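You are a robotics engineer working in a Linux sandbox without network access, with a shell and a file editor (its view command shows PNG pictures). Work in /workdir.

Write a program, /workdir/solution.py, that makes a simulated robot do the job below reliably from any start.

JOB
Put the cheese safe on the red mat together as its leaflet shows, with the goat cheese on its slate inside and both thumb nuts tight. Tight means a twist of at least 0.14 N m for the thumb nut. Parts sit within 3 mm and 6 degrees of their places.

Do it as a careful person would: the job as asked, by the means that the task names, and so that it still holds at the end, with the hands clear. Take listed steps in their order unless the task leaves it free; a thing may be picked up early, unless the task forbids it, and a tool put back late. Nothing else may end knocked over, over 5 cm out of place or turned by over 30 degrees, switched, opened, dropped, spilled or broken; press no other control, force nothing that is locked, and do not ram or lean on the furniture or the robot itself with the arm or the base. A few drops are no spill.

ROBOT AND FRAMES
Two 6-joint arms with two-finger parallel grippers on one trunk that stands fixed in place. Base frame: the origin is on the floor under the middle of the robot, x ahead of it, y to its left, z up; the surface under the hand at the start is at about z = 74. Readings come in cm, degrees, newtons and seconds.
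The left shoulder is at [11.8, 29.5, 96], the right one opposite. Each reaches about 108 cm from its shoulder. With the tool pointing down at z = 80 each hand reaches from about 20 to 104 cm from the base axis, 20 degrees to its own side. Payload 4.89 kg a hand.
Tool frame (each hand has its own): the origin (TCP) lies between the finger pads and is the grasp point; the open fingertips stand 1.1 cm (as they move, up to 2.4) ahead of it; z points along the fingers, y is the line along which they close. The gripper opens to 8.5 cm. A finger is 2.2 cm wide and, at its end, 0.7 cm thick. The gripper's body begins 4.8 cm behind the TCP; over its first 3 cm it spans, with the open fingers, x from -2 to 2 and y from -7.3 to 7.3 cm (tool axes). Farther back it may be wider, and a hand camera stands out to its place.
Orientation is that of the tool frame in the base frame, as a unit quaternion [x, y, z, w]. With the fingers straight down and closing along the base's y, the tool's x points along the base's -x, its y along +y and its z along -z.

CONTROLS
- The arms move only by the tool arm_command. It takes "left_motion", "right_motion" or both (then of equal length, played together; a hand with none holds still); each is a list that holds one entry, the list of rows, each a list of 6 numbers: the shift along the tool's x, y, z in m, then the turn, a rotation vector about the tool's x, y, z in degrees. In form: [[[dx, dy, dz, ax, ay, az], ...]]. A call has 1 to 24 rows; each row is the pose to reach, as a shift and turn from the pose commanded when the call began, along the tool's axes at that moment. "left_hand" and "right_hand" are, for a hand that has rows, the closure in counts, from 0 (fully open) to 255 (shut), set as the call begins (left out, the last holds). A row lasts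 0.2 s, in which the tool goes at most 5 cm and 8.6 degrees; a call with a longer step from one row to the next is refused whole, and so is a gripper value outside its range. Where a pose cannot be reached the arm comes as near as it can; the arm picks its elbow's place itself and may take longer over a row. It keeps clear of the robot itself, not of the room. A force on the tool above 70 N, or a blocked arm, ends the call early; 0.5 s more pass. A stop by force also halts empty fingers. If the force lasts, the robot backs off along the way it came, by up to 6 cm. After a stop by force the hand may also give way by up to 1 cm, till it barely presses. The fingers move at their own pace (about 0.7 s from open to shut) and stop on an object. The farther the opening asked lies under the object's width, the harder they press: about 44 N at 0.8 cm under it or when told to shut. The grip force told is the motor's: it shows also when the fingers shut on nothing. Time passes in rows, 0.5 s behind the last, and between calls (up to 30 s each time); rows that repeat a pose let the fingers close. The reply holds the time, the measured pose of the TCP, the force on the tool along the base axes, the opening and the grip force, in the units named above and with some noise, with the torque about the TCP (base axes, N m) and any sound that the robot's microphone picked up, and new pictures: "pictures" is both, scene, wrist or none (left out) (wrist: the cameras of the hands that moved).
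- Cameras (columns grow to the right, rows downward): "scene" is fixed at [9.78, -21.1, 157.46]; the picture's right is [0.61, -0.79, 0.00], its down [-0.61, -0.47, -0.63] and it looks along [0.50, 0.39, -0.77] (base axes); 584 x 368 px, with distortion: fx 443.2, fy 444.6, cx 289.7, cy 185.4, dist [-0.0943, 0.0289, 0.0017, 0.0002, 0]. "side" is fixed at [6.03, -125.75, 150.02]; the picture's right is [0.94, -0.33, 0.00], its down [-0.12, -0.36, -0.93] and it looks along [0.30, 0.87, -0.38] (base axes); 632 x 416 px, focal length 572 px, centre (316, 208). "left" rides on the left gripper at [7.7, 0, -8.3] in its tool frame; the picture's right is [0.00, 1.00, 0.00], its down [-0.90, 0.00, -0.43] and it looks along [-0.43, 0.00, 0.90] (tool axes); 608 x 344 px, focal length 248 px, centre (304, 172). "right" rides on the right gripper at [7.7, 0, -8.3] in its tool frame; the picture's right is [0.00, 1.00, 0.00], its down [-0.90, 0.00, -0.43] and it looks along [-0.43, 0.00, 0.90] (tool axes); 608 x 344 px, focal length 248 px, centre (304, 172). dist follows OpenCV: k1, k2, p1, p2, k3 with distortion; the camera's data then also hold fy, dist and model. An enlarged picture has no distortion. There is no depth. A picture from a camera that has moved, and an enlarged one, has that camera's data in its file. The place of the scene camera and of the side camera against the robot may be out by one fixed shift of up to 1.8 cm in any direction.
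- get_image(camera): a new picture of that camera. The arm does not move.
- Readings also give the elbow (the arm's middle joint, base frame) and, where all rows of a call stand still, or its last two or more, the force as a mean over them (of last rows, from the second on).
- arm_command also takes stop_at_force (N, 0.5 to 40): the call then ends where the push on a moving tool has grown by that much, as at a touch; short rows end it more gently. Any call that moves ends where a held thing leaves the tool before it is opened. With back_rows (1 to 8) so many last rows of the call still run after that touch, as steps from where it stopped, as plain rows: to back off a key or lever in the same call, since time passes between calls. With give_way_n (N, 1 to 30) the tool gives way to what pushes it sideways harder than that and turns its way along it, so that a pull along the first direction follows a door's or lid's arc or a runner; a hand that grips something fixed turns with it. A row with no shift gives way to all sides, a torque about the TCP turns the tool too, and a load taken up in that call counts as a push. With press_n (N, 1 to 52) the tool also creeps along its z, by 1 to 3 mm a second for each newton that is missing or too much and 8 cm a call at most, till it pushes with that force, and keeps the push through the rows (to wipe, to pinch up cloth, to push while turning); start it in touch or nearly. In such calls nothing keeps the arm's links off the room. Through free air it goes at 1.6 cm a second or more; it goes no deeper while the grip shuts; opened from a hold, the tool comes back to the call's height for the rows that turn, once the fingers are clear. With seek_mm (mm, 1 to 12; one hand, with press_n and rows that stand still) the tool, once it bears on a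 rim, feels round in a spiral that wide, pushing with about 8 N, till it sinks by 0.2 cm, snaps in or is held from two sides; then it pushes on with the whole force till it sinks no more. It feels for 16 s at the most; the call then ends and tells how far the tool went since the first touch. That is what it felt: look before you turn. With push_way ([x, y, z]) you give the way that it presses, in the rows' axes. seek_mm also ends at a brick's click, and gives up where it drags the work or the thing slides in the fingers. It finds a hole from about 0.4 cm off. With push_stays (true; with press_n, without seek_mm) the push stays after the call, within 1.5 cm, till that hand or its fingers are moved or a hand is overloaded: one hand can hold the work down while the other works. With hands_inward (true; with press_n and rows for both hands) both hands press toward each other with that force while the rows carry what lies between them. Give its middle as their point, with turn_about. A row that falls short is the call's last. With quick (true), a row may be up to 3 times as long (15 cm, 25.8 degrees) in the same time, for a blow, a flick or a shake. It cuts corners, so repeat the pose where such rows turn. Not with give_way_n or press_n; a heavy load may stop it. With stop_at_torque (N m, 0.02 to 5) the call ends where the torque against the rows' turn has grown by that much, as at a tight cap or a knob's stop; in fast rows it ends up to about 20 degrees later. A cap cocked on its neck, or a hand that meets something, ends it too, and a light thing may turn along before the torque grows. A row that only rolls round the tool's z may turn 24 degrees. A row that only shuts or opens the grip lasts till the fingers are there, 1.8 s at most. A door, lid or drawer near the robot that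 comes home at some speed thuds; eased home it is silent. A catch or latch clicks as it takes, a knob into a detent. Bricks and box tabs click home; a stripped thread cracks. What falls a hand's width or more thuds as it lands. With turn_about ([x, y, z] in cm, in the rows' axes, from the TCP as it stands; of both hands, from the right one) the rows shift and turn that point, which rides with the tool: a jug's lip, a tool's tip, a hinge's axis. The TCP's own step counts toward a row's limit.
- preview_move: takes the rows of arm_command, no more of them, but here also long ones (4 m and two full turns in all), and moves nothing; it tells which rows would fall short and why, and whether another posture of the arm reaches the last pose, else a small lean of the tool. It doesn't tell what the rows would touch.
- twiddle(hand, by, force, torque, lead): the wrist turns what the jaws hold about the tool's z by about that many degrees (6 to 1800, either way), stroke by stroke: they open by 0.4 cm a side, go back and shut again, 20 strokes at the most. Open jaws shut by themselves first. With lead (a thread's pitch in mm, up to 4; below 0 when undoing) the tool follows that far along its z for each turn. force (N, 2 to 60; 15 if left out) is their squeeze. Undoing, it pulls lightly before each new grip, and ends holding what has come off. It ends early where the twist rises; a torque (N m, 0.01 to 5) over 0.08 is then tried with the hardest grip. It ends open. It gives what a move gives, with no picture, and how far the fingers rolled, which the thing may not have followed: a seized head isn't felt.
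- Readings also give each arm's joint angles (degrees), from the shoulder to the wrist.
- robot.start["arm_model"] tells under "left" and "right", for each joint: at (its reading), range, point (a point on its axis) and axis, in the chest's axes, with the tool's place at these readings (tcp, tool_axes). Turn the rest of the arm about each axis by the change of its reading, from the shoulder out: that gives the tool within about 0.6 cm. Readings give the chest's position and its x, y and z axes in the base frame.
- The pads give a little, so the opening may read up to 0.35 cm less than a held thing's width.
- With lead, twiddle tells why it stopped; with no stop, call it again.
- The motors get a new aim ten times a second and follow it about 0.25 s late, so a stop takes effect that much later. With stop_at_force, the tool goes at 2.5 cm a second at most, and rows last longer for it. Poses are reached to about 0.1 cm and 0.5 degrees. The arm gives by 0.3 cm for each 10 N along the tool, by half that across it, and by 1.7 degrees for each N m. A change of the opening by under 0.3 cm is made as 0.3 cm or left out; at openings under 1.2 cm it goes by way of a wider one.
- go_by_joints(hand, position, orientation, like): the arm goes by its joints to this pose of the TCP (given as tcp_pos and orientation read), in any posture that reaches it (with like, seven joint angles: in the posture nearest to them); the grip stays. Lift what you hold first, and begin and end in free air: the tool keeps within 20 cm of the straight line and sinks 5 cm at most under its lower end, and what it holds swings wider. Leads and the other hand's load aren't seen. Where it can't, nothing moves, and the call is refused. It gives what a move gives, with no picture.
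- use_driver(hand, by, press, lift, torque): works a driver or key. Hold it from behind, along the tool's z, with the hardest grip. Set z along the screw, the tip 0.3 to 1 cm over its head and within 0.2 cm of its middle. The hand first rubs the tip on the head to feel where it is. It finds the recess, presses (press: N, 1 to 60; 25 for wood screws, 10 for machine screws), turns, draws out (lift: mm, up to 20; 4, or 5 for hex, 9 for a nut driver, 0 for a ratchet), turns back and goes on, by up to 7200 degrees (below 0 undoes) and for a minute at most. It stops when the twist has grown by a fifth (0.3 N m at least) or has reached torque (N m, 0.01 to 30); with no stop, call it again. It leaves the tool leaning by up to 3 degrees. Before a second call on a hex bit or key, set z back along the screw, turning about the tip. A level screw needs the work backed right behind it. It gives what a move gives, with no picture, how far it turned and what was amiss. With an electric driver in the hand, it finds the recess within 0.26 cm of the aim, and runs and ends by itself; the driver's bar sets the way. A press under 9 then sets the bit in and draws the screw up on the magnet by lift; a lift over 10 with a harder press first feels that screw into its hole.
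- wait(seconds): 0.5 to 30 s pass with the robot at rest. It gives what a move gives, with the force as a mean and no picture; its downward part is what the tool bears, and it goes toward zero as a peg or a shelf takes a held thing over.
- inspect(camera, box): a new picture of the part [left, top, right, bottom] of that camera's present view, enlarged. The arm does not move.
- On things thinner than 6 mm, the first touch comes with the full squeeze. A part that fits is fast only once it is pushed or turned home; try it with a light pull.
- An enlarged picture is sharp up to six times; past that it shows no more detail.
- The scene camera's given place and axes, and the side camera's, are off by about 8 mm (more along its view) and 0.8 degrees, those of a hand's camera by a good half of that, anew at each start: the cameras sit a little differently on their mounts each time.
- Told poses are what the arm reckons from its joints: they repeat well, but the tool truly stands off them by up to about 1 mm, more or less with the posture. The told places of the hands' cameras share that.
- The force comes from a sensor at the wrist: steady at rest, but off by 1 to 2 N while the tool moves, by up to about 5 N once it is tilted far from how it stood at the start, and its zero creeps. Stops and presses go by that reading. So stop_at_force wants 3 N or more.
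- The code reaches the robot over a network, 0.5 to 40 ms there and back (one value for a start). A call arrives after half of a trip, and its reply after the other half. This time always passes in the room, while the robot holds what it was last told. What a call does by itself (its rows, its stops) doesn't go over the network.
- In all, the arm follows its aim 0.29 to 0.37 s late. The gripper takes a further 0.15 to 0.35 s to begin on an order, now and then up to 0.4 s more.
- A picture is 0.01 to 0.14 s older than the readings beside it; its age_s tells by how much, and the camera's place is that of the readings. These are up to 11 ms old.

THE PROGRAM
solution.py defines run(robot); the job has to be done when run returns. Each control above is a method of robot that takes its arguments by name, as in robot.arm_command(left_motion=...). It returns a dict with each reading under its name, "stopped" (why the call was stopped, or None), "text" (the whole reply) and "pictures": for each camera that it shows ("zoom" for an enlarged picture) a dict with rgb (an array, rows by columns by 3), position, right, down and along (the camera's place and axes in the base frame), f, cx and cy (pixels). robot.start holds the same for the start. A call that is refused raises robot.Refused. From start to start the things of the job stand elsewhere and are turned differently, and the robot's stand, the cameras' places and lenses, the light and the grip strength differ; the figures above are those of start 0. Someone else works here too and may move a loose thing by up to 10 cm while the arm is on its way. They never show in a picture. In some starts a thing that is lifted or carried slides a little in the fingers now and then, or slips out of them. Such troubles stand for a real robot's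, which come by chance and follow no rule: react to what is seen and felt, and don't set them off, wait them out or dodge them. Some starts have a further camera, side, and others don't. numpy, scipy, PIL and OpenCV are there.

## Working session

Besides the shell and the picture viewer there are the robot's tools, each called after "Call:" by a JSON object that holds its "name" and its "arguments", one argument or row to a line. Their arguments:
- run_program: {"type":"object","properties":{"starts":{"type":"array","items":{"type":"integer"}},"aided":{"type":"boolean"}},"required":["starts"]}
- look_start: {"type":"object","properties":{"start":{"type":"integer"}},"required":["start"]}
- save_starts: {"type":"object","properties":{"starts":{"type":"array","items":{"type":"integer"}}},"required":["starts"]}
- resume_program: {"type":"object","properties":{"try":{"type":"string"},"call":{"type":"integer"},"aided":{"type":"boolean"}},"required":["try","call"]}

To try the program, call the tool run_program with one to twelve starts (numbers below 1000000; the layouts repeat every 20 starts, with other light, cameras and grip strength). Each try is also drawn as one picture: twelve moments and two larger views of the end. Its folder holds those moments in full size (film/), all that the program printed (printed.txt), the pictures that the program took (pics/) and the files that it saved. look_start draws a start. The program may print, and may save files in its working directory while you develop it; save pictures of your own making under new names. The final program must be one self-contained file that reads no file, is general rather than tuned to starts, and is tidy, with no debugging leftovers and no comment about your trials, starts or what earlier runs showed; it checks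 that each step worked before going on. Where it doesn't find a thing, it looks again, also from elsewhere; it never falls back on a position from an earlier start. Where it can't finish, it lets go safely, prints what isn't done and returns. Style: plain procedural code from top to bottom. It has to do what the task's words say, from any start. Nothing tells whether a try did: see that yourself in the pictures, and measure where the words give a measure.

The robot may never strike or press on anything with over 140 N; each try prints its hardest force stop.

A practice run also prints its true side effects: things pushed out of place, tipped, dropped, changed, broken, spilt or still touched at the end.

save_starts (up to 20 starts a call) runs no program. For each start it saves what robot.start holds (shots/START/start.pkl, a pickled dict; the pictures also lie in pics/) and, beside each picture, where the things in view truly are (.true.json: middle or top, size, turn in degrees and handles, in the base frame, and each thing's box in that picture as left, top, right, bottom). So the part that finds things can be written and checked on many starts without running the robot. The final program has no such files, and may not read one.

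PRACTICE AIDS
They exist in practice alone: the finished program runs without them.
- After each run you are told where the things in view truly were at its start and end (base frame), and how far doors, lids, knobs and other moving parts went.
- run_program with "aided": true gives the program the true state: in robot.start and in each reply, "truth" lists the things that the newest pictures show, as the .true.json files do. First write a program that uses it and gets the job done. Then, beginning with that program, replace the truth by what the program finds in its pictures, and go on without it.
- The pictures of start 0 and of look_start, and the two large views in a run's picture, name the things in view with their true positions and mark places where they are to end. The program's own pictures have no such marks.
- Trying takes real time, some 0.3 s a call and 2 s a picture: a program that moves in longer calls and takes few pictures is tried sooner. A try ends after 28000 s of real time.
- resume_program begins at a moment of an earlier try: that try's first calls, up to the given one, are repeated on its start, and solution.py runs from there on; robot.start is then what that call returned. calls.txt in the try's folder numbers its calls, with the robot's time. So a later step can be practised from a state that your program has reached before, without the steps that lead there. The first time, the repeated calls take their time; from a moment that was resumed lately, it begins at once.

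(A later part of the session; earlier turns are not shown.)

View /tmp/a.jpg

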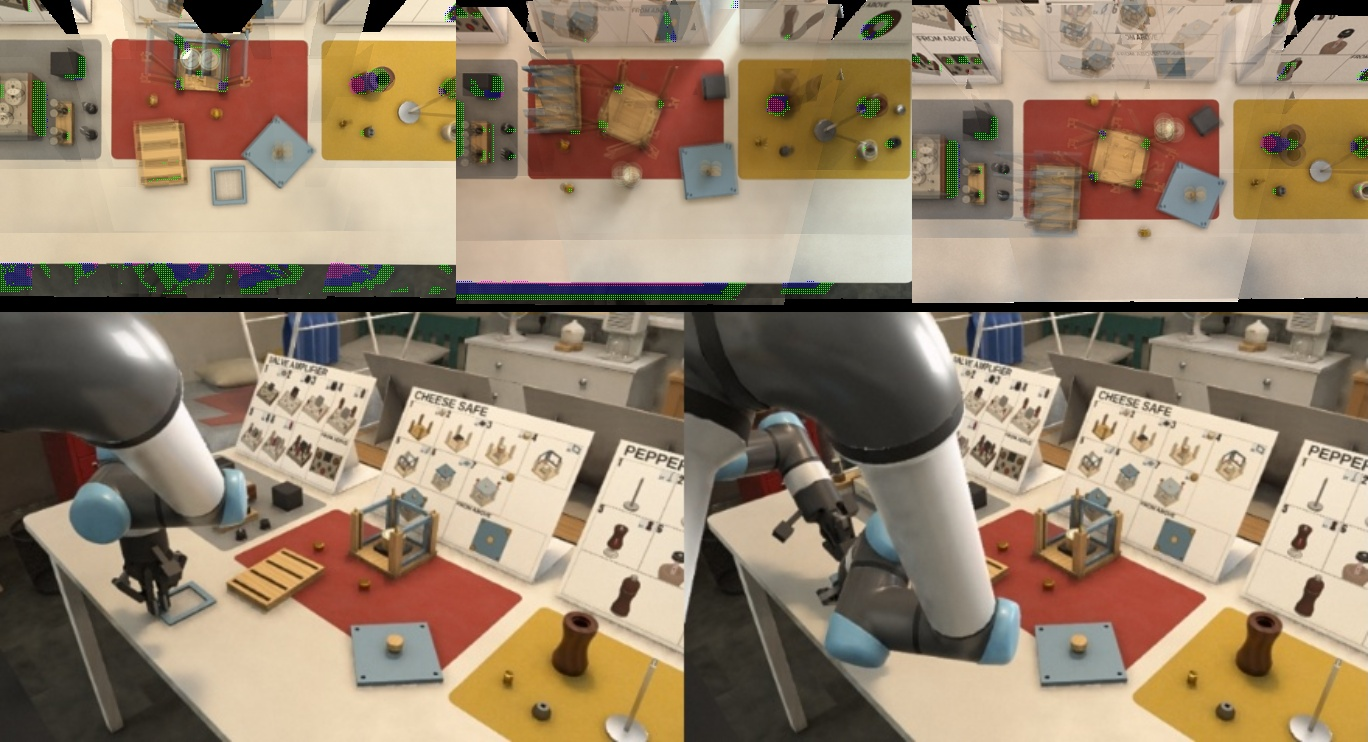

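```bash
cd /workdir; wc -l src/*; cat src/a_base.py
```

```text
  200 src/a_base.py
  121 src/b_arm.py
  168 src/c_see.py
  185 src/d_find.py
   20 src/d_truth.py
  620 src/e_steps.py
   54 src/z_debug.py
 1368 total
"""Puts the cheese safe together: slate, cheese, four gauze panels, roof and two thumb nuts.

Lengths are in cm, angles in degrees, and a pose is a 4 x 4 matrix. A part's origin is the middle of its foot.
"""
from contextlib import suppress
from itertools import permutations, product
from types import SimpleNamespace

import cv2
import numpy as np
from numpy.linalg import inv, norm
from scipy.spatial.transform import Rotation


class Setback(Exception):
    """A step went wrong in a way that a fresh look and another try may mend."""


# ---------------------------------------------------------------- poses

def shift(x=0.0, y=0.0, z=0.0):
    pose = np.eye(4)
    pose[:3, 3] = x, y, z
    return pose


def turn(x=0.0, y=0.0, z=0.0):
    pose = np.eye(4)
    pose[:3, :3] = Rotation.from_rotvec([x, y, z], degrees=True).as_matrix()
    return pose


def from_vector(vector):
    return shift(*vector[:3]) @ turn(*vector[3:])


def to_vector(pose):
    return np.r_[pose[:3, 3], Rotation.from_matrix(pose[:3, :3]).as_rotvec(degrees=True)]


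def apply(pose, points):
    return np.asarray(points, float) @ pose[:3, :3].T + pose[:3, 3]


def yaw_of(pose):
    return np.degrees(np.arctan2(pose[1, 0] - pose[0, 1], pose[0, 0] + pose[1, 1]))


def wrap(angle, period=360):
    return (angle + period / 2) % period - period / 2


def apart(one, other):
    return norm(one[:2, 3] - other[:2, 3])


def at_height(pose, z):
    return shift(z=z - pose[2, 3]) @ pose


def tilt_of(pose):
    return np.degrees(np.arccos(np.clip(pose[2, 2], -1, 1)))


def upright(pose):
    return shift(*pose[:3, 3]) @ turn(z=yaw_of(pose))


# ---------------------------------------------------------------- the robot

TABLE = 74.0
TRAVEL_HEIGHT = 97.5
DOWN = turn(y=180)
CAMERA = shift(7.7, 0, -8.3) @ turn(y=-25.54) @ turn(z=90)
OPEN = 8.5


def tips_ahead(opening):
    """How far the fingertips stand ahead of the TCP."""
    return np.interp(opening, [1.1, 2.5, 4.5, 6.5, 8.5], [2.43, 2.39, 2.18, 1.75, 1.1])


def finger_boxes(opening):
    inner, tip = opening / 2, tips_ahead(opening)
    half = [box(-1.25, 1.25, inner - 0.1, inner + 1.3, -2.0, tip + 0.15),
            box(-2.0, 2.0, inner + 0.1, inner + 3.0, -5.0, tip - 3.6),
            box(-2.0, 2.0, inner + 0.1, 7.3, -9.0, -3.5)]
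    return np.array(half + [moved_box(turn(z=180), b) for b in half])


def hand_boxes(opening):
    body = [box(-3.0, 3.0, -4.0, 4.0, -20, -7.8), box(-3.9, 6.5, -3.0, 3.0, -20, -9.3),
            box(-6.4, -3.0, -2.0, 2.0, -20, -8.3), box(6.3, 10.3, -1.6, 1.6, -20, -7.4)]
    return np.vstack([finger_boxes(opening), body])


# ---------------------------------------------------------------- the parts
# An edge sample is a point, the edge's direction and the extents of the two faces that meet there.

def box(x0, x1, y0, y1, z0, z1):
    return np.array([[x0, y0, z0], [x1, y1, z1]], float)


def slab(half_x, half_y, z0, z1):
    return box(-half_x, half_x, -half_y, half_y, z0, z1)


def moved_box(pose, corners):
    return np.sort(apply(pose, corners), axis=0)


def corners_of(low, high):
    return np.array(list(product(*zip(low, high))))


def box_edges(corners, most=16):
    size, samples = corners[1] - corners[0], []
    for axis, end_a, end_b in product(range(3), (0, 1), (0, 1)):
        along, a, b = np.roll(np.diag(size), -axis, axis=0)
        count = int(np.clip(size[axis] / 0.2, 2, most))
        for s in (np.arange(count) + 1) / (count + 1) if size[axis] else ():
            point = corners[0] + s * along + end_a * a + end_b * b
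            samples.append([point, along / size[axis], a * (1 - 2 * end_a), b * (1 - 2 * end_b)])
    return np.array(samples)


def ring_edges(radius, z, count, x=0.0, y=0.0):
    angles = np.linspace(0, 2 * np.pi, count, endpoint=False)
    out = np.c_[np.cos(angles), np.sin(angles), np.zeros(count)]
    return np.stack([radius * out + (x, y, z), np.cross((0, 0, 1), out), 0 * out, 0 * out], axis=1)


def make_part(name, solids, edges, **facts):
    solids, edges = np.array(solids), np.vstack(edges)
    return SimpleNamespace(name=name, solids=solids, edges=edges, top=max(solids.max(axis=(0, 1))[2], facts['face']),
                           **facts)


# A tint is a redness, a yellowness and a brightness against the table's white, and the spread of each.
PLAIN = (0.0, 0.0, -0.4), (0.2, 0.25, 0.85)
RED_MAT = (0.76, 0.15, -1.15), (0.22, 0.28, 0.65)
YELLOW_MAT = (0.18, 0.82, -0.42), (0.17, 0.35, 0.6)
WOOD = (0.18, 0.38, -0.26), (0.1, 0.16, 0.4)
BLUE = (-0.2, -0.16, -0.28), (0.13, 0.13, 0.45)
STONE = (-0.03, -0.07, -0.98), (0.1, 0.1, 0.32)
LABEL = (0.0, 0.05, 0.12), (0.2, 0.2, 0.3)
BRASS = (0.16, 1.05, -0.4), (0.3, 0.75, 1.0)

QUARTERS = (0, 90, 180, 270)
POST = 5.45
POST_TOP = 9.8
STUD_TOP = 11.4
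ROOF_PLATE = 0.85
CORNERS = [(POST, POST), (-POST, POST), (-POST, -POST), (POST, -POST)]
BASE = slab(6.4, 6.4, 0, 1.2)
POSTS = [moved_box(turn(z=quarter), piece) for quarter in QUARTERS for piece in (
    box(4.8, 6.1, 4.8, 6.1, 1.2, POST_TOP), box(4.3, 4.85, 4.3, 4.85, 1.2, POST_TOP),
    box(4.3, 4.8, 5.65, 6.1, 1.2, POST_TOP), box(5.65, 6.1, 4.3, 4.8, 1.2, POST_TOP))]
PINS = [moved_box(shift(x, y), slab(0.33, 0.33, POST_TOP, STUD_TOP)) for x, y in CORNERS]

# Of each part: its top's colour and height (face), the turn after which it repeats (0 if round) and the heights at
# which it may rest (feet); its width between the fingers, their gape before, their squeeze and their tips' height.
FRAME = make_part(
    'frame', [BASE] + POSTS + PINS,
    [box_edges(BASE, 24), box_edges(slab(2.86, 2.86, 1.2, 1.2), 6)] + [box_edges(b, 7) for b in POSTS],
    tint=WOOD, face=1.2, period=90)
SLATE = make_part(
    'slate', [slab(2.8, 2.8, 0.1, 1.3)], [box_edges(slab(2.8, 2.8, 0.1, 1.3), 20)],
    tint=STONE, face=1.3, period=90, feet=(0, 1.0), width=5.6, gape=7.0, squeeze=1.0, tips=0.3)
CHEESE = make_part(
    'cheese', [slab(1.7, 1.7, 0, 2.8)], [ring_edges(radius, 2.8, 36) for radius in (1.85, 2.02, 2.38)],
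    tint=LABEL, face=2.8, period=0, feet=(0, 2.1), width=4.75, gape=6.4, squeeze=0.3, tips=0.5)
PANEL = make_part(
    'panel', [slab(4.75, 0.35, 0.14, 8.36), slab(4.61, 0.21, 0, 8.5)],
    [box_edges(slab(4.75, 0.35, 0.14, 8.36), 20), box_edges(slab(4.61, 0.21, 8.5, 8.5), 6)]
    + [box_edges(box(-3.55, 3.55, y, y, 1.05, 7.45), 4) for y in (-0.35, 0.35)],
    tint=BLUE, face=8.4, period=180, feet=(0.5, 1.2), width=0.7, gape=2.6, squeeze=0.7, tips=6.0)
ROOF = make_part(
    'roof', [slab(6.4, 6.4, 0, ROOF_PLATE), slab(1.3, 1.3, ROOF_PLATE, 3.2)],
    [box_edges(slab(6.4, 6.4, 0, ROOF_PLATE), 24)] + [ring_edges(0.34, ROOF_PLATE, 12, x, y) for x, y in CORNERS],
    tint=BLUE, face=ROOF_PLATE, period=90, feet=(0, POST_TOP, STUD_TOP), width=2.6, gape=4.6, squeeze=1.2, tips=1.25)
NUT = make_part(
    'thumb nut', [slab(0.75, 0.75, 0, 1.39), slab(1.0, 0.38, 0, 1.39), slab(0.38, 1.0, 0, 1.39)],
    [ring_edges(0.9, 1.6, 32), ring_edges(1.07, 1.4, 32), ring_edges(1.07, 0.48, 32)],
    tint=BRASS, face=1.5, period=0, feet=(0, POST_TOP + ROOF_PLATE), width=2.16, gape=3.8, squeeze=1.0, tips=0.35)
STUD_TIP = make_part('stud tip', [slab(0.1, 0.1, -0.5, 0)], [ring_edges(0.2, 0, 32)], face=0, period=0)

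# A panel's middle, its four rails, points along them about the middle, and the turns that map it onto itself.
MIDDLE = shift(z=4.25)
RAILS = np.array([box(-4.75, 4.75, -0.35, 0.35, z, z + 1.05) for z in (0, 7.45)]
                 + [box(x, x + 1.2, -0.35, 0.35, 0, 8.5) for x in (-4.75, 3.55)])
RING = np.array([(x, 0, z) for x in np.linspace(-4.15, 4.15, 11) for z in np.linspace(-3.73, 3.73, 10)
                 if abs(x) > 4 or abs(z) > 3.6])
FLIPS = [MIDDLE @ turn(*angles) @ inv(MIDDLE) for angles in 180 * np.eye(4, 3)]

# The leaflet's steps, with each part's seat on the frame. The brass studs are on the posts (+, +) and (-, -).
STEPS = ([(SLATE, shift(z=0.8)), (CHEESE, shift(z=2.1))]
         + [(PANEL, turn(z=quarter) @ shift(0, 5.25, 1.2)) for quarter in QUARTERS]
         + [(ROOF, shift(z=POST_TOP))]
         + [(NUT, shift(x, y, POST_TOP + ROOF_PLATE)) for x, y in CORNERS[::2]])
```

```bash
cd /workdir; cat src/b_arm.py
```

```text
# ---------------------------------------------------------------- moving an arm

def new_hand(robot, name):
    hand = SimpleNamespace(robot=robot, name=name, side=1 if name == 'left' else -1, drift=np.zeros(3),
                           mount=np.eye(4), lens=robot.start['pictures'][name], white=None, table=TABLE, part=None,
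                           grip=None, source=None)
    note(hand, robot.start)
    return hand


def note(hand, reply):
    """Takes over the hand's readings."""
    hand.tool = shift(*(reply[hand.name + '_tcp_pos'] + hand.drift))
    hand.tool[:3, :3] = Rotation.from_quat(reply[hand.name + '_orientation']).as_matrix()
    hand.opening = reply[hand.name + '_opening']
    hand.reply = reply
    return reply


def arm_plane(hand, tool):
    """The heading of the plane in which the arm folds at this pose, and the reach that it has to spare."""
    x, y, z = apply(tool, (0, 0, -24.2)) - (6, 42 * hand.side, 96)
    distance = max(np.hypot(x, y), 14)
    heading = np.degrees(np.arctan2(y, x) + hand.side * np.arcsin(13.3 / distance))
    return heading, 81.7 - np.hypot(np.sqrt(distance ** 2 - 13.3 ** 2) - 10, z)


def spare_reach(hand, tool):
    return arm_plane(hand, tool)[1]


def within_reach(hand, tool):
    toward = np.r_[(6, 42 * hand.side) - tool[:2, 3], 0]
    while spare_reach(hand, tool) < 0.8:
        tool = shift(*(0.25 * toward / norm(toward))) @ tool
    return tool


def wrist_roll(hand, tool):
    return wrap(yaw_of(tool @ DOWN) - arm_plane(hand, tool)[0])


def play(hand, poses, **options):
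    rows = [to_vector(inv(hand.tool) @ pose) / (100, 100, 100, 1, 1, 1) for pose in poses]
    reply = note(hand, hand.robot.arm_command(**{hand.name + '_motion': [np.array(rows).tolist()]}, **options))
    if hand.part and hand.opening < hand.part.width - 0.22:
        name, hand.part = hand.part.name, None
        raise Setback(f'the {name} slipped out of the fingers')
    return reply


def line(hand, goal, step):
    """Poses on the straight way to the goal. The wrist never rolls through the end of its range."""
    start = hand.tool
    yaw0, yaw1 = (arm_plane(hand, pose)[0] + wrist_roll(hand, pose) for pose in (start, goal))
    lean = to_vector(inv(turn(z=-yaw0) @ start) @ turn(z=-yaw1) @ goal)[3:]
    way = goal[:3, 3] - start[:3, 3]
    count = int(max(norm(way) / step, (abs(yaw1 - yaw0) + norm(lean)) / 8)) + 1
    poses = []
    for s in np.arange(1, count + 1) / count:
        poses.append(turn(z=s * (yaw1 - yaw0)) @ start @ turn(*(s * lean)))
        poses[-1][:3, 3] = start[:3, 3] + s * way
    return poses


def move(hand, goal, step=4.0, **options):
    """Moves straight to the goal. Tells whether it got there without being stopped."""
    for _ in range(12):
        poses = line(hand, goal, step)
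        last = len(poses) <= 21
        if play(hand, poses + [goal] * 2 if last else poses[:20], **options)['stopped']:
            return False
        if last:
            return norm(hand.tool[:3, 3] - goal[:3, 3]) < 0.6
    return False


def travel(hand, goal):
    """Goes to the goal over the top of everything on the table, and feels its way down."""
    low = goal[2, 3] < TRAVEL_HEIGHT - 0.5
    if apart(hand.tool, goal) > 1.5 or norm(to_vector(inv(hand.tool) @ goal)[3:]) > 10:
        rise(hand)
        if low:
            move(hand, within_reach(hand, at_height(goal, TRAVEL_HEIGHT)))
    if not (move(hand, goal, 0.5, stop_at_force=6.0) if low else move(hand, goal)):
        raise Setback(f'the {hand.name} hand was stopped on its way')


def rise(hand):
    for z, step in ((min(hand.tool[2, 3] + 1.5, 94), 0.5), (94, 2.5), (TRAVEL_HEIGHT, 2.5)):
        if hand.tool[2, 3] < z - 0.5:
            move(hand, within_reach(hand, at_height(hand.tool, z)), step)


def settle(hand, goal, points, within):
    """Lands on the goal again and again until the points (tool axes) are that near their places, seen from above."""
    for attempt in range(16):
        miss = apply(goal, points) - apply(hand.tool, points)
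        if norm(miss[:, :2], axis=1).max() < within * (1 + attempt / 10) and abs(miss[:, 2].mean()) < 0.15:
            return
        angle = 2.4 * attempt
        aside = shift(0.3 * np.cos(angle), 0.3 * np.sin(angle), 0.4) @ goal @ turn(np.sin(angle), np.cos(angle), 1.5)
        play(hand, [aside, aside, goal, goal, goal])


def lower(hand, z, step, force=4.0):
    """Goes straight down to that height, or until it touches. Tells whether it got there."""
    return move(hand, at_height(hand.tool, z), step, stop_at_force=force)


def set_fingers(hand, opening):
    counts = int(np.clip(round((OPEN - opening) * 30), 0, 255))
    play(hand, [hand.tool] * 6, **{hand.name + '_hand': counts})


def park(hand):
    place = shift(38, 48 * hand.side, 106) @ DOWN
    if apart(hand.tool, place) > 1:
        travel(hand, place)
```

```bash
cd /workdir; cat src/c_see.py
```

```text
# ---------------------------------------------------------------- measuring in pictures

def look(hand, points=None):
    """A picture of the hand's camera; with points, an enlarged one of the region that they span."""
    if points is None:
        reply = hand.robot.get_image(camera=hand.name)
        picture = reply['pictures'][hand.name]
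    else:
        height, width = hand.lens['rgb'].shape[:2]
        spots = project(hand.lens, apply(inv(hand.tool @ CAMERA @ hand.mount), points))
        half = np.clip(np.ptp(spots, axis=0) / 2 + 4, (width / 12, height / 12), (width / 2, height / 2))
        middle = np.clip((spots.min(0) + spots.max(0)) / 2, half, (width, height) - half)
        reply = hand.robot.inspect(camera=hand.name, box=[int(v) for v in (*(middle - half), *(middle + half))])
        picture = reply['pictures']['zoom']
    told = shift(*picture['position'])
    told[:3, :3] = Rotation.from_matrix(np.c_[picture['right'], picture['down'], picture['along']]).as_matrix()
    tool = told @ inv(CAMERA)
    hand.drift += tool[:3, 3] - hand.tool[:3, 3]
    hand.tool = tool
    return SimpleNamespace(lens=picture, told=told, pose=told @ hand.mount, tool=tool, white=hand.white,
                           image=cv2.GaussianBlur(picture['rgb'].astype(np.float32), (0, 0), 0.7),
                           blinds=[(tool, finger_boxes(hand.opening))])


def project(lens, points):
    """Pixels of points that are given in the camera's axes."""
    return lens['f'] * points[..., :2] / np.maximum(points[..., 2:], 0.5) + (lens['cx'], lens['cy'])


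def sample(image, spots):
    spots = (spots - 0.5).astype(np.float32)
    return cv2.remap(image, spots[..., 0], spots[..., 1], cv2.INTER_CUBIC, borderMode=cv2.BORDER_REPLICATE)


def in_sight(view, points, blinds=(), margin=3):
    """Which points lie in the picture with none of the blinds, each a pose and its boxes, in front of them."""
    spots = project(view.lens, apply(inv(view.pose), points))
    seen = ((spots > margin) & (spots < np.array(view.image.shape[1::-1]) - margin)).all(axis=1)
    for pose, boxes in [*view.blinds, *blinds]:
        local = apply(inv(pose), points)[:, None]
        ray = apply(inv(pose), view.pose[:3, 3]) - local + 1e-9
        near, far = (boxes[:, 0] + 0.012 - local) / ray, (boxes[:, 1] - 0.012 - local) / ray
        enter, leave = np.minimum(near, far).max(axis=2), np.maximum(near, far).min(axis=2)
        seen &= ~((leave > np.maximum(enter, 0)) & (enter < 1)).any(axis=1)
    return seen


def visible_edges(view, part, pose, blinds=()):
    """The part's edge points that show clearly, their pixels and normals, and the pixels to a cm there."""
    edges = part.edges[in_sight(view, apply(pose, part.edges[:, 0]), [(pose, part.solids), *blinds])]
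    to_camera = inv(view.pose) @ pose
    spots, ahead, beyond_a, beyond_b = (project(view.lens, apply(to_camera, edges[:, 0] + offset))
                                        for offset in (0, 0.01 * edges[:, 1], edges[:, 2], edges[:, 3]))
    normals = (ahead - spots)[:, ::-1] * (1, -1) / (norm(ahead - spots, axis=1, keepdims=True) + 1e-9)
    clear = np.ones(len(edges), bool)
    to_eye = inv(to_camera)[:3, 3] - edges[:, 0]
    for beyond, inward in ((beyond_a, edges[:, 3]), (beyond_b, edges[:, 2])):
        faces_us = (inward * to_eye).sum(axis=1) < 0
        clear &= ~(faces_us & (abs(((beyond - spots) * normals).sum(axis=1)) < 3))
    scale = view.lens['f'] / apply(to_camera, edges[:, 0])[:, 2]
    return edges[clear, 0], spots[clear], normals[clear], scale[clear]


def match_edges(view, part, pose, span, blinds):
    """Pairs each visible edge point with the best edge in the picture within span (cm) across it."""
    points, spots, normals, scale = visible_edges(view, part, pose, blinds)
    if len(points) < 5:
        return None
    reach = np.maximum(span * scale, 1.5)
    steps = np.arange(-np.ceil(reach.max()) - 2, np.ceil(reach.max()) + 2.1, 0.5)
    across = spots[:, None] + steps[:, None] * normals[:, None]
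    profile = sum(sample(view.image, across + k * normals[:, None, ::-1] * (1, -1)) for k in (-1.5, 0, 1.5)) / 3
    slope, steps = norm(profile[:, 2:] - profile[:, :-2], axis=2), steps[2:-2]
    before, here, after = slope[:, :-2], slope[:, 1:-1], slope[:, 2:]
    peaks = here * ((here >= before) & (here > after) & (abs(steps) <= reach[:, None]))
    best = np.arange(len(points)), (peaks * np.exp(-(steps / reach[:, None]) ** 2)).argmax(axis=1)
    bend = np.minimum(before[best] - 2 * here[best] + after[best], -1e-6)
    offset = steps[best[1]] + np.clip(0.25 * (before[best] - after[best]) / bend, -0.5, 0.5)
    return SimpleNamespace(view=view, points=points, spots=spots + offset[:, None] * normals, normals=normals,
                           scale=scale, weight=np.clip((peaks[best] - 3) / 12, 0, 1))


def edge_errors(match, camera, pose):
    spots = project(match.view.lens, apply(inv(camera) @ pose, match.points))
    return ((spots - match.spots) * match.normals).sum(axis=1) / match.scale


def solve(matches, errors_of, values, slack, span):
    """Robust least squares. The values are expected at zero, give or take their slack."""
    trust = np.concatenate([m.weight * 30 / max(len(m.points), 100) / (0.015 ** 2 + (0.4 / m.scale) ** 2)
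                            for m in matches])
    prior = np.diag(1 / np.square(slack))
    errors = errors_of(values)
    slopes = np.array([errors_of(values + 1e-4 * unit) - errors for unit in np.eye(len(values))]).T / 1e-4
    change = np.zeros(len(values))
    for _ in range(6):
        weighted = slopes.T * trust / (1 + ((errors + slopes @ change) / (0.35 * span)) ** 2)
        change = -np.linalg.solve(weighted @ slopes + prior, weighted @ errors + prior @ values)
    return values + change


def fit(views, part, guess, slack, blinds=(), spans=(0.35, 0.2, 0.1, 0.06, 0.06)):
    """Lays the part's edges on those in the pictures. Gives its pose, the share of edges found, and the matches."""
    values = np.zeros(6)
    for span in spans:
        matches = [match_edges(view, part, guess @ from_vector(values), span, blinds) for view in views]
        matches = [match for match in matches if match]
        if not matches:
            return guess, 0.0, []
        values = solve(matches, lambda v: np.concatenate(
            [edge_errors(m, m.view.pose, guess @ from_vector(v)) for m in matches]), values, slack, span)
    pose = guess @ from_vector(values)
    found = [(m.weight > 0.15) & (abs(edge_errors(m, m.view.pose, pose)) < 0.03 + 0.5 / m.scale) for m in matches]
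    return pose, np.concatenate(found).mean(), matches


def edge_field(image, blur):
    """For each pixel, how clearly an edge runs near it, times the cosine and sine of twice its normal's angle."""
    dx, dy = (cv2.Sobel(image, cv2.CV_32F, *order, scale=1 / 8) for order in ((1, 0), (0, 1)))
    field = np.dstack([(dx * dx - dy * dy).sum(axis=2), 2 * (dx * dy).sum(axis=2)])
    return cv2.GaussianBlur(field / ((dx * dx + dy * dy).sum(axis=2, keepdims=True) + 50), (0, 0), blur)


def seek(view, part, guess, radius, swing, blinds=(), step=0.2, axis=2):
    """Tries turns of the guess about one of its axes, with shifts across it. Gives the pose whose edges fit best."""
    pixels = step * view.lens['f'] / max(apply(inv(view.pose), guess[:3, 3])[2], 5)
    field = edge_field(view.image, max(0.5 * pixels, 0.6)) @ (1, 1j)
    ticks = step * np.arange(-round(radius / step), round(radius / step) + 1)
    offsets = np.insert([pair for pair in product(ticks, ticks) if norm(pair) < radius + 0.01], axis, 0, axis=1)
    stride = np.degrees(1.5 * step / abs(part.edges[:, 0]).max())
    turns = int(swing / stride + 0.5)
    best = -1.0, guess
    for angle in stride * np.arange(-turns, turns + 1):
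        pose = guess @ turn(*(angle * np.eye(3)[axis]))
        points, _, normals, _ = visible_edges(view, part, pose, blinds)
        if len(points) < 5:
            continue
        few = slice(None, None, len(points) // 200 + 1)
        spots = project(view.lens, apply(inv(view.pose) @ pose, points[few] + offsets[:, None])).astype(int)
        seen = field[spots[..., 1].clip(0, field.shape[0] - 1), spots[..., 0].clip(0, field.shape[1] - 1)]
        scores = (seen * (normals[few, 0] - 1j * normals[few, 1]) ** 2).real.mean(axis=1)
        if scores.max() > best[0]:
            best = scores.max(), pose @ shift(*offsets[scores.argmax()])
    return best[1]


def locate(views, part, guess, radius, swing, slack, blinds=(), axis=2):
    """Measures a part that is near the guess. Gives its pose and the share of its edges found."""
    slack = slack if part.period else (*slack[:5], 0.01)
    swing = swing if part.period or axis != 2 else 0
    starts = guess, seek(views[0], part, guess, radius, swing, blinds, 0.1, axis)
    results = [fit(views, part, start, slack, blinds, (0.2, 0.1, 0.06, 0.06)) for start in starts]
    pose, share, matches = max(results, key=lambda result: result[1])
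    return pose, share if sum(len(match.points) for match in matches) > 24 else 0.0


def outline(part, pose, margin=0.0):
    """The corners of a box round the part."""
    low, high = part.edges[:, 0].min(axis=0) - margin, part.edges[:, 0].max(axis=0) + margin
    return apply(pose, corners_of(low, high))


def eye_pose(target, distance, yaw, slant):
    """The tool's pose from which the camera looks at the target, slanting away from straight down."""
    camera = shift(*target) @ turn(z=yaw) @ turn(y=-slant) @ DOWN @ shift(z=-distance) @ turn(z=90)
    return camera @ inv(CAMERA)
```

```bash
cd /workdir; cat src/d_find.py; cat src/z_debug.py
```

```text
# ---------------------------------------------------------------- finding things on the table

CELL = 0.25
PLAN = np.stack(np.meshgrid(np.arange(22, 100, CELL), np.arange(-62, 52, CELL), indexing='ij'), axis=-1)


def table_white(view):
    pixels = view.image[::4, ::4].reshape(-1, 3)
    low, high = np.percentile(pixels.min(axis=1), (75, 95))
    return np.median(pixels[(pixels.min(axis=1) >= low) & (pixels.min(axis=1) <= high)], axis=0)


def off_tint(image, white, tint):
    """How far each pixel is from a tint, in units of the tint's spread."""
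    red, green, blue = np.log(np.maximum(image, 3) / white).transpose(2, 0, 1)
    return norm((np.dstack([red - green, green - blue, green]) - tint[0]) / tint[1], axis=2)


def likeness(view, tint):
    return np.float32(np.exp(-0.5 * off_tint(view.image, table_white(view), tint) ** 4))


def rim_of(part):
    """The edge samples round the part's top."""
    return part.edges[(abs(part.edges[:, 0, 2] - part.face) < 0.15) & (part.edges[:, 1, 2] == 0)]


def shows_tint(view, part, pose):
    spots = project(view.lens, apply(inv(view.pose) @ pose, [rim_of(part)[:, 0] * (0.7, 0.7, 1)]))
    return np.median(off_tint(sample(view.image, spots), view.white, part.tint)) < 3


def uncovered(view, blinds=(), margin=0.0):
    """Marks the pixels that none of the blinds covers."""
    mask = np.pad(np.ones(np.subtract(view.image.shape[:2], 4), np.float32), 2)
    for pose, boxes in [*view.blinds, *blinds]:
        for low, high in boxes:
            corners = apply(inv(view.pose) @ pose, corners_of(low - margin, high + margin))
            cv2.fillConvexPoly(mask, cv2.convexHull(project(view.lens, corners).astype(np.int32)), 0)
    return mask


def cut_below(boxes, z):
    return np.maximum(boxes[boxes[:, 1, 2] > z], (-np.inf, -np.inf, z))


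def from_above(view, image, z, stride=1):
    """Lays the picture on the plan of the table, as if all that it shows were at the height z."""
    plan = PLAN[::stride, ::stride]
    return sample(image, project(view.lens, apply(inv(view.pose), np.dstack([plan, np.full(plan.shape[:2], z)]))))


def likely_places(views, part, foot, blinds=()):
    """Where the part may stand, by the outline and colour of its top. Gives scores and poses, the best first."""
    total, weight = 0, 0.7
    blinds = [(pose, cut_below(boxes, foot + part.face - pose[2, 3])) for pose, boxes in blinds]
    for view in views:
        image, colour, seen = (from_above(view, layer, foot + part.face) for layer in (
            view.image, likeness(view, part.tint), uncovered(view, blinds, 0.3)))
        total += seen[..., None] * np.dstack([edge_field(image, 0.8), colour])
        weight += seen[..., None]
    rim = rim_of(part)
    reach = norm(rim[:, 0, :2], axis=1).max()
    half, yaws, scores = int(reach / CELL) + 2, np.arange(0, part.period or 1, np.degrees(0.3 / reach)), []
    for yaw in yaws:
        points, along = (apply(turn(z=yaw), rim[:, k])[:, :2] for k in (0, 1))
        kernels = np.zeros((3, 2 * half + 1, 2 * half + 1), np.float32)
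        values = along[:, 0] ** 2 - along[:, 1] ** 2, -2 * along[:, 0] * along[:, 1], 1
        for kernel, value, size in zip(kernels, values, (1, 1, 0.7)):
            np.add.at(kernel, tuple(np.rint(size * points / CELL).astype(int).T + half), value / np.float32(len(rim)))
        straight, slanted, colour = (cv2.filter2D(layer, -1, kernel)
                                     for layer, kernel in zip(cv2.split(total / weight), kernels))
        scores.append((straight + slanted) * colour)
    best = np.max(scores, axis=0)
    peaks = zip(*np.nonzero((best == cv2.dilate(best, np.ones((13, 13)))) & (best > 0.03)))
    return sorted(((best[at], shift(*PLAN[at], foot) @ turn(z=yaws[np.argmax([s[at] for s in scores])]))
                   for at in peaks), key=lambda place: -place[0])


def clutter(views):
    """Points on the top of the other things on the table: of the space in which every view sees a strange colour."""
    masks = []
    for view in views:
        usual = np.max([likeness(view, tint) for tint in (PLAIN, RED_MAT, YELLOW_MAT, WOOD, BLUE)], axis=0)
        strange = cv2.dilate(cv2.erode(np.float32(usual < 0.5), np.ones((5, 5))), np.ones((7, 7)))
        masks.append(np.dstack([strange, 1 - strange]) * uncovered(view)[..., None])
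    solid, top = True, TABLE
    for z in TABLE + np.arange(1, 16):
        strange, usual = cv2.split(sum(from_above(view, mask, z, 2) for view, mask in zip(views, masks)))
        solid = solid & (strange > 0.5) & (usual < 0.5)
        top = top + solid
    return np.dstack([PLAN[::2, ::2], top])[top > TABLE + 1]


# ---------------------------------------------------------------- finding panels that lean or lie

def blueness(view):
    red, _, blue = np.log(np.maximum(view.image, 3) / view.white).transpose(2, 0, 1)
    return np.float32(np.clip((blue - red - 0.05) / 0.15, 0, 1))


def blue_space(views, space, blinds):
    """How surely each point of a grid in space looks blue from all sides."""
    total, weight = 0, 0.5
    for view in views:
        spots = project(view.lens, apply(inv(view.pose), space)).reshape(len(space), -1, 2)
        seen = sample(uncovered(view, blinds, 0.2), spots)
        total, weight = total + seen * sample(blueness(view), spots), weight + seen
    return (total / weight).reshape(space.shape[:3]) ** 3


def blue_spots(views, blinds):
    """The places on the table at which there is most blue."""
    plan = PLAN[16:-28:2, ::2]
    space = np.stack([np.dstack([plan, np.full(plan.shape[:2], TABLE + z)]) for z in np.arange(0.5, 14)], axis=2)
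    blue = cv2.GaussianBlur(blue_space(views, space, blinds).max(axis=2), (0, 0), 7)
    peaks = zip(*np.nonzero((blue == cv2.dilate(blue, np.ones((15, 15)))) & (blue > 0.02)))
    peaks = sorted(peaks, key=lambda at: -blue[at])[:4]
    print('spots', [(plan[at].tolist(), round(float(blue[at]), 3)) for at in peaks])
    return [shift(*plan[at], TABLE + 4.5) for at in peaks]


def clearing(views):
    """The place in front of the robot that has the most bare table round it."""
    bare, seen = cv2.split(sum(from_above(view, np.dstack([likeness(view, PLAIN) > 0.6, np.ones(view.image.shape[:2], bool)])
                                          * uncovered(view)[..., None], TABLE) for view in views))
    room = cv2.GaussianBlur(bare / (seen + 0.1), (0, 0), sigmaX=10 / CELL, sigmaY=5 / CELL)
    room *= (abs(PLAN - (42, 0)) < (6, 18)).all(axis=2)
    return shift(*PLAN[np.unravel_index(room.argmax(), room.shape)], TABLE + 4.5)


def blue_rings(views, centre, blinds):
    """A few different rough poses of a panel's middle near the centre, at which its rails would look bluest."""
    space = centre + 0.5 * np.mgrid[-28:29, -28:29, -22:23].transpose(1, 2, 3, 0)
    blue, tries = blue_space(views, space, blinds) * (space[..., 2] > TABLE - 0.1), []
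    for tilt, spin in product(range(0, 91, 10), range(0, 180, 10)):
        for yaw in np.linspace(0, 360, int(35 * np.sin(np.radians(tilt))) + 2)[1:]:
            attitude = turn(z=yaw) @ turn(x=90 - tilt) @ turn(y=spin)
            cells = np.rint(2 * apply(attitude, RING) + 12).astype(int)
            scores = sum(blue[i:i + 33, j:j + 33, k:k + 21] for i, j, k in cells)
            at = np.add(np.unravel_index(scores.argmax(), scores.shape), 12)
            tries.append((scores.max(), shift(*space[tuple(at)]) @ attitude))
    rings = []
    for _, ring in sorted(tries, key=lambda item: -item[0]):
        if len(rings) < 6 and all(abs(apply(inv(other) @ ring, RING)[:, 1]).max() > 1 for other in rings):
            rings.append(ring)
    return rings


def fit_panel(views, middle, blinds):
    """Tries ever smaller changes of a panel's rough pose, by edges and colour, and then fits its edges."""
    chance = np.random.default_rng(0)
    layers = [(edge_field(view.image, 1.5) @ (1, 1j), blueness(view)) for view in views]
    for size in 0.8 ** np.arange(10):
        changes, scores = size * chance.normal(size=(200, 6)) * (0.4, 0.4, 0.4, 6, 6, 6), 0
        turns = Rotation.from_rotvec(changes[:, 3:], degrees=True).as_matrix().transpose(0, 2, 1)
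        for view, (field, blue) in zip(views, layers):
            points, _, normals, _ = visible_edges(view, PANEL, middle @ inv(MIDDLE), blinds)
            moved = np.vstack([RING, apply(inv(MIDDLE), points)]) @ turns + changes[:, None, :3]
            spots = project(view.lens, apply(inv(view.pose) @ middle, moved)).astype(int)
            at = spots[..., 1].clip(0, blue.shape[0] - 1), spots[..., 0].clip(0, blue.shape[1] - 1)
            scores += (field[at][:, len(RING):] * (normals[:, 0] - 1j * normals[:, 1]) ** 2).real.sum(axis=1)
            scores += 2 * blue[at][:, :len(RING)].sum(axis=1)
        middle = middle @ from_vector(changes[np.argsort(-scores)[:5]].mean(axis=0))
    pose, share, matches = fit(views, PANEL, middle @ inv(MIDDLE), (1, 1, 1, 8, 8, 8), blinds, (0.2, 0.1, 0.06, 0.06))
    return pose, share if sum(len(match.points) for match in matches) > 120 else 0.0


def panels_in(views, centre, blinds):
    """The poses of all panels near the centre."""
    found = []
    while len(found) < 4:
        known = blinds + [(pose, RAILS) for pose in found]
        results = [fit_panel(views, ring @ turn(y=spin), known)
                   for ring in blue_rings(views, centre, known) for spin in (0, 90)]
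        results = [(pose, share) for pose, share in results if share > 0.62
                   and all(norm((pose - other) @ MIDDLE[:, 3]) > 1 or abs(pose[:, 1] @ other[:, 1]) < 0.99
                           for other in found)]
        if not results:
            break
        found.append(max(results, key=lambda result: result[1])[0])
        print('  panel', to_vector(found[-1] @ MIDDLE), np.round([share for _, share in results], 2))
    return found

np.set_printoptions(precision=2,suppress=True,linewidth=200)
import pickle as _pk
import builtins as _b
def print(*a):
    with open('log.txt','a') as f: _b.print(*a,file=f)
    if str(a[0]).startswith(('Setback','Not fin','The cheese','SOUND','STOP')): _b.print(f'{_now[0]:.0f}',*a)
_locate=locate; _n=[0]; _now=[0]; _fit=fit; _last=[]
def fit(*a,**k):
    r=_fit(*a,**k); _last.append(r); del _last[:-2]; return r
def locate(views,part,guess,*a,**k):
    pose,share=_locate(views,part,guess,*a,**k)
    ms=max(_last,key=lambda r:r[1])[2]; ims=[]
    for v in views:
        im=v.lens['rgb'][:,:,::-1].copy()
        for m in ms:
            if m.view is not v: continue
            u=project(m.view.lens,apply(inv(m.view.pose)@pose,m.points)); e=edge_errors(m,m.view.pose,pose)
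            ok=(m.weight>0.15)&(abs(e)<0.03+0.5/m.scale)
            for p,o in zip(u,ok): cv2.circle(im,(int((p[0]-.5)*16),int((p[1]-.5)*16)),14,(0,255,0) if o else (255,0,255),-1,cv2.LINE_AA,4)
        ims.append(cv2.resize(im,(608,344)))
    _n[0]+=1
    cv2.imwrite(f'fit{_n[0]:03d}_{part.name[:5]}.jpg',np.hstack(ims[:2]),[cv2.IMWRITE_JPEG_QUALITY,88])
    if share<0.72: _pk.dump(([{k:x for k,x in vars(v).items() if k!='image'} for v in views],part.name,guess,a,k),open(f'fit{_n[0]:03d}.pkl','wb'))
    print(f'  [{_n[0]:03d} t={_now[0]:.0f} {part.name} {share:.2f}/{min(r[1] for r in _last):.2f} n={sum(len(m.points) for m in ms)} {to_vector(pose)}]')
    return pose,share
_note=note
def note(hand,r):
    _now[0]=r['time']
    if r.get('heard'): print('SOUND',r['time'],r['heard'])
    if r.get('stopped') and 'as much as was asked' not in r['stopped'] and 'torque asked' not in r['stopped']: print('STOP',r['time'],r['stopped'][:150],r[hand.name+'_tcp_pos'])
    return _note(hand,r)
_photo=photograph_table
def photograph_table(job):
    vs=_photo(job)
    cv2.imwrite(f'survey{job.surveys}.jpg',np.vstack([np.hstack([vs[i].lens['rgb'],vs[i+3].lens['rgb']]) for i in (2,1,0)])[:,:,::-1])
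    _pk.dump(([{k:x for k,x in vars(v).items() if k!='image'} for v in vs],job.frame,len(job.done)),open(f'survey{job.surveys}.pkl','wb'))
    return vs
_survey=survey
def survey(job):
    _survey(job); print('SURVEY',job.surveys,to_vector(job.frame)[[0,1,5]],[(p.name,to_vector(q)[[0,1,2,5]].round(1).tolist()) for p,q in job.loose],'clearing',job.clearing[:2,3])
_install=install
def dump_job(job,tag):
    P=[SLATE,CHEESE,PANEL,ROOF,NUT]; ix=lambda p:[q is p for q in P].index(True)
    d=dict(clearing=job.clearing,spots=job.spots,upset=job.upset,frame=job.frame,loose=[(ix(p),q) for p,q in job.loose],clutter=job.clutter,n=len(job.done),surveys=job.surveys,
           hands=[{k:(dict(v,rgb=v['rgb'].shape) if k=='lens' else v) for k,v in vars(h).items() if k in('drift','mount','lens','white','table')} for h in job.hands])
    _pk.dump(d,open(f'job_{tag}.pkl','wb'))
def install(job,*a):
    dump_job(job,f'{len(job.done)}_{_now[0]:.1f}'); return _install(job,*a)
_panels_in=panels_in; _m=[0]
def panels_in(views,centre,blinds):
    _m[0]+=1; r=_panels_in(views,centre,blinds)
    _pk.dump(([{k:x for k,x in vars(v).items() if k!='image'} for v in views],centre,blinds,r),open(f'round{_m[0]}.pkl','wb'))
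    print(f'ROUND {_m[0]} t={_now[0]:.0f}',centre,len(r)); return r
```

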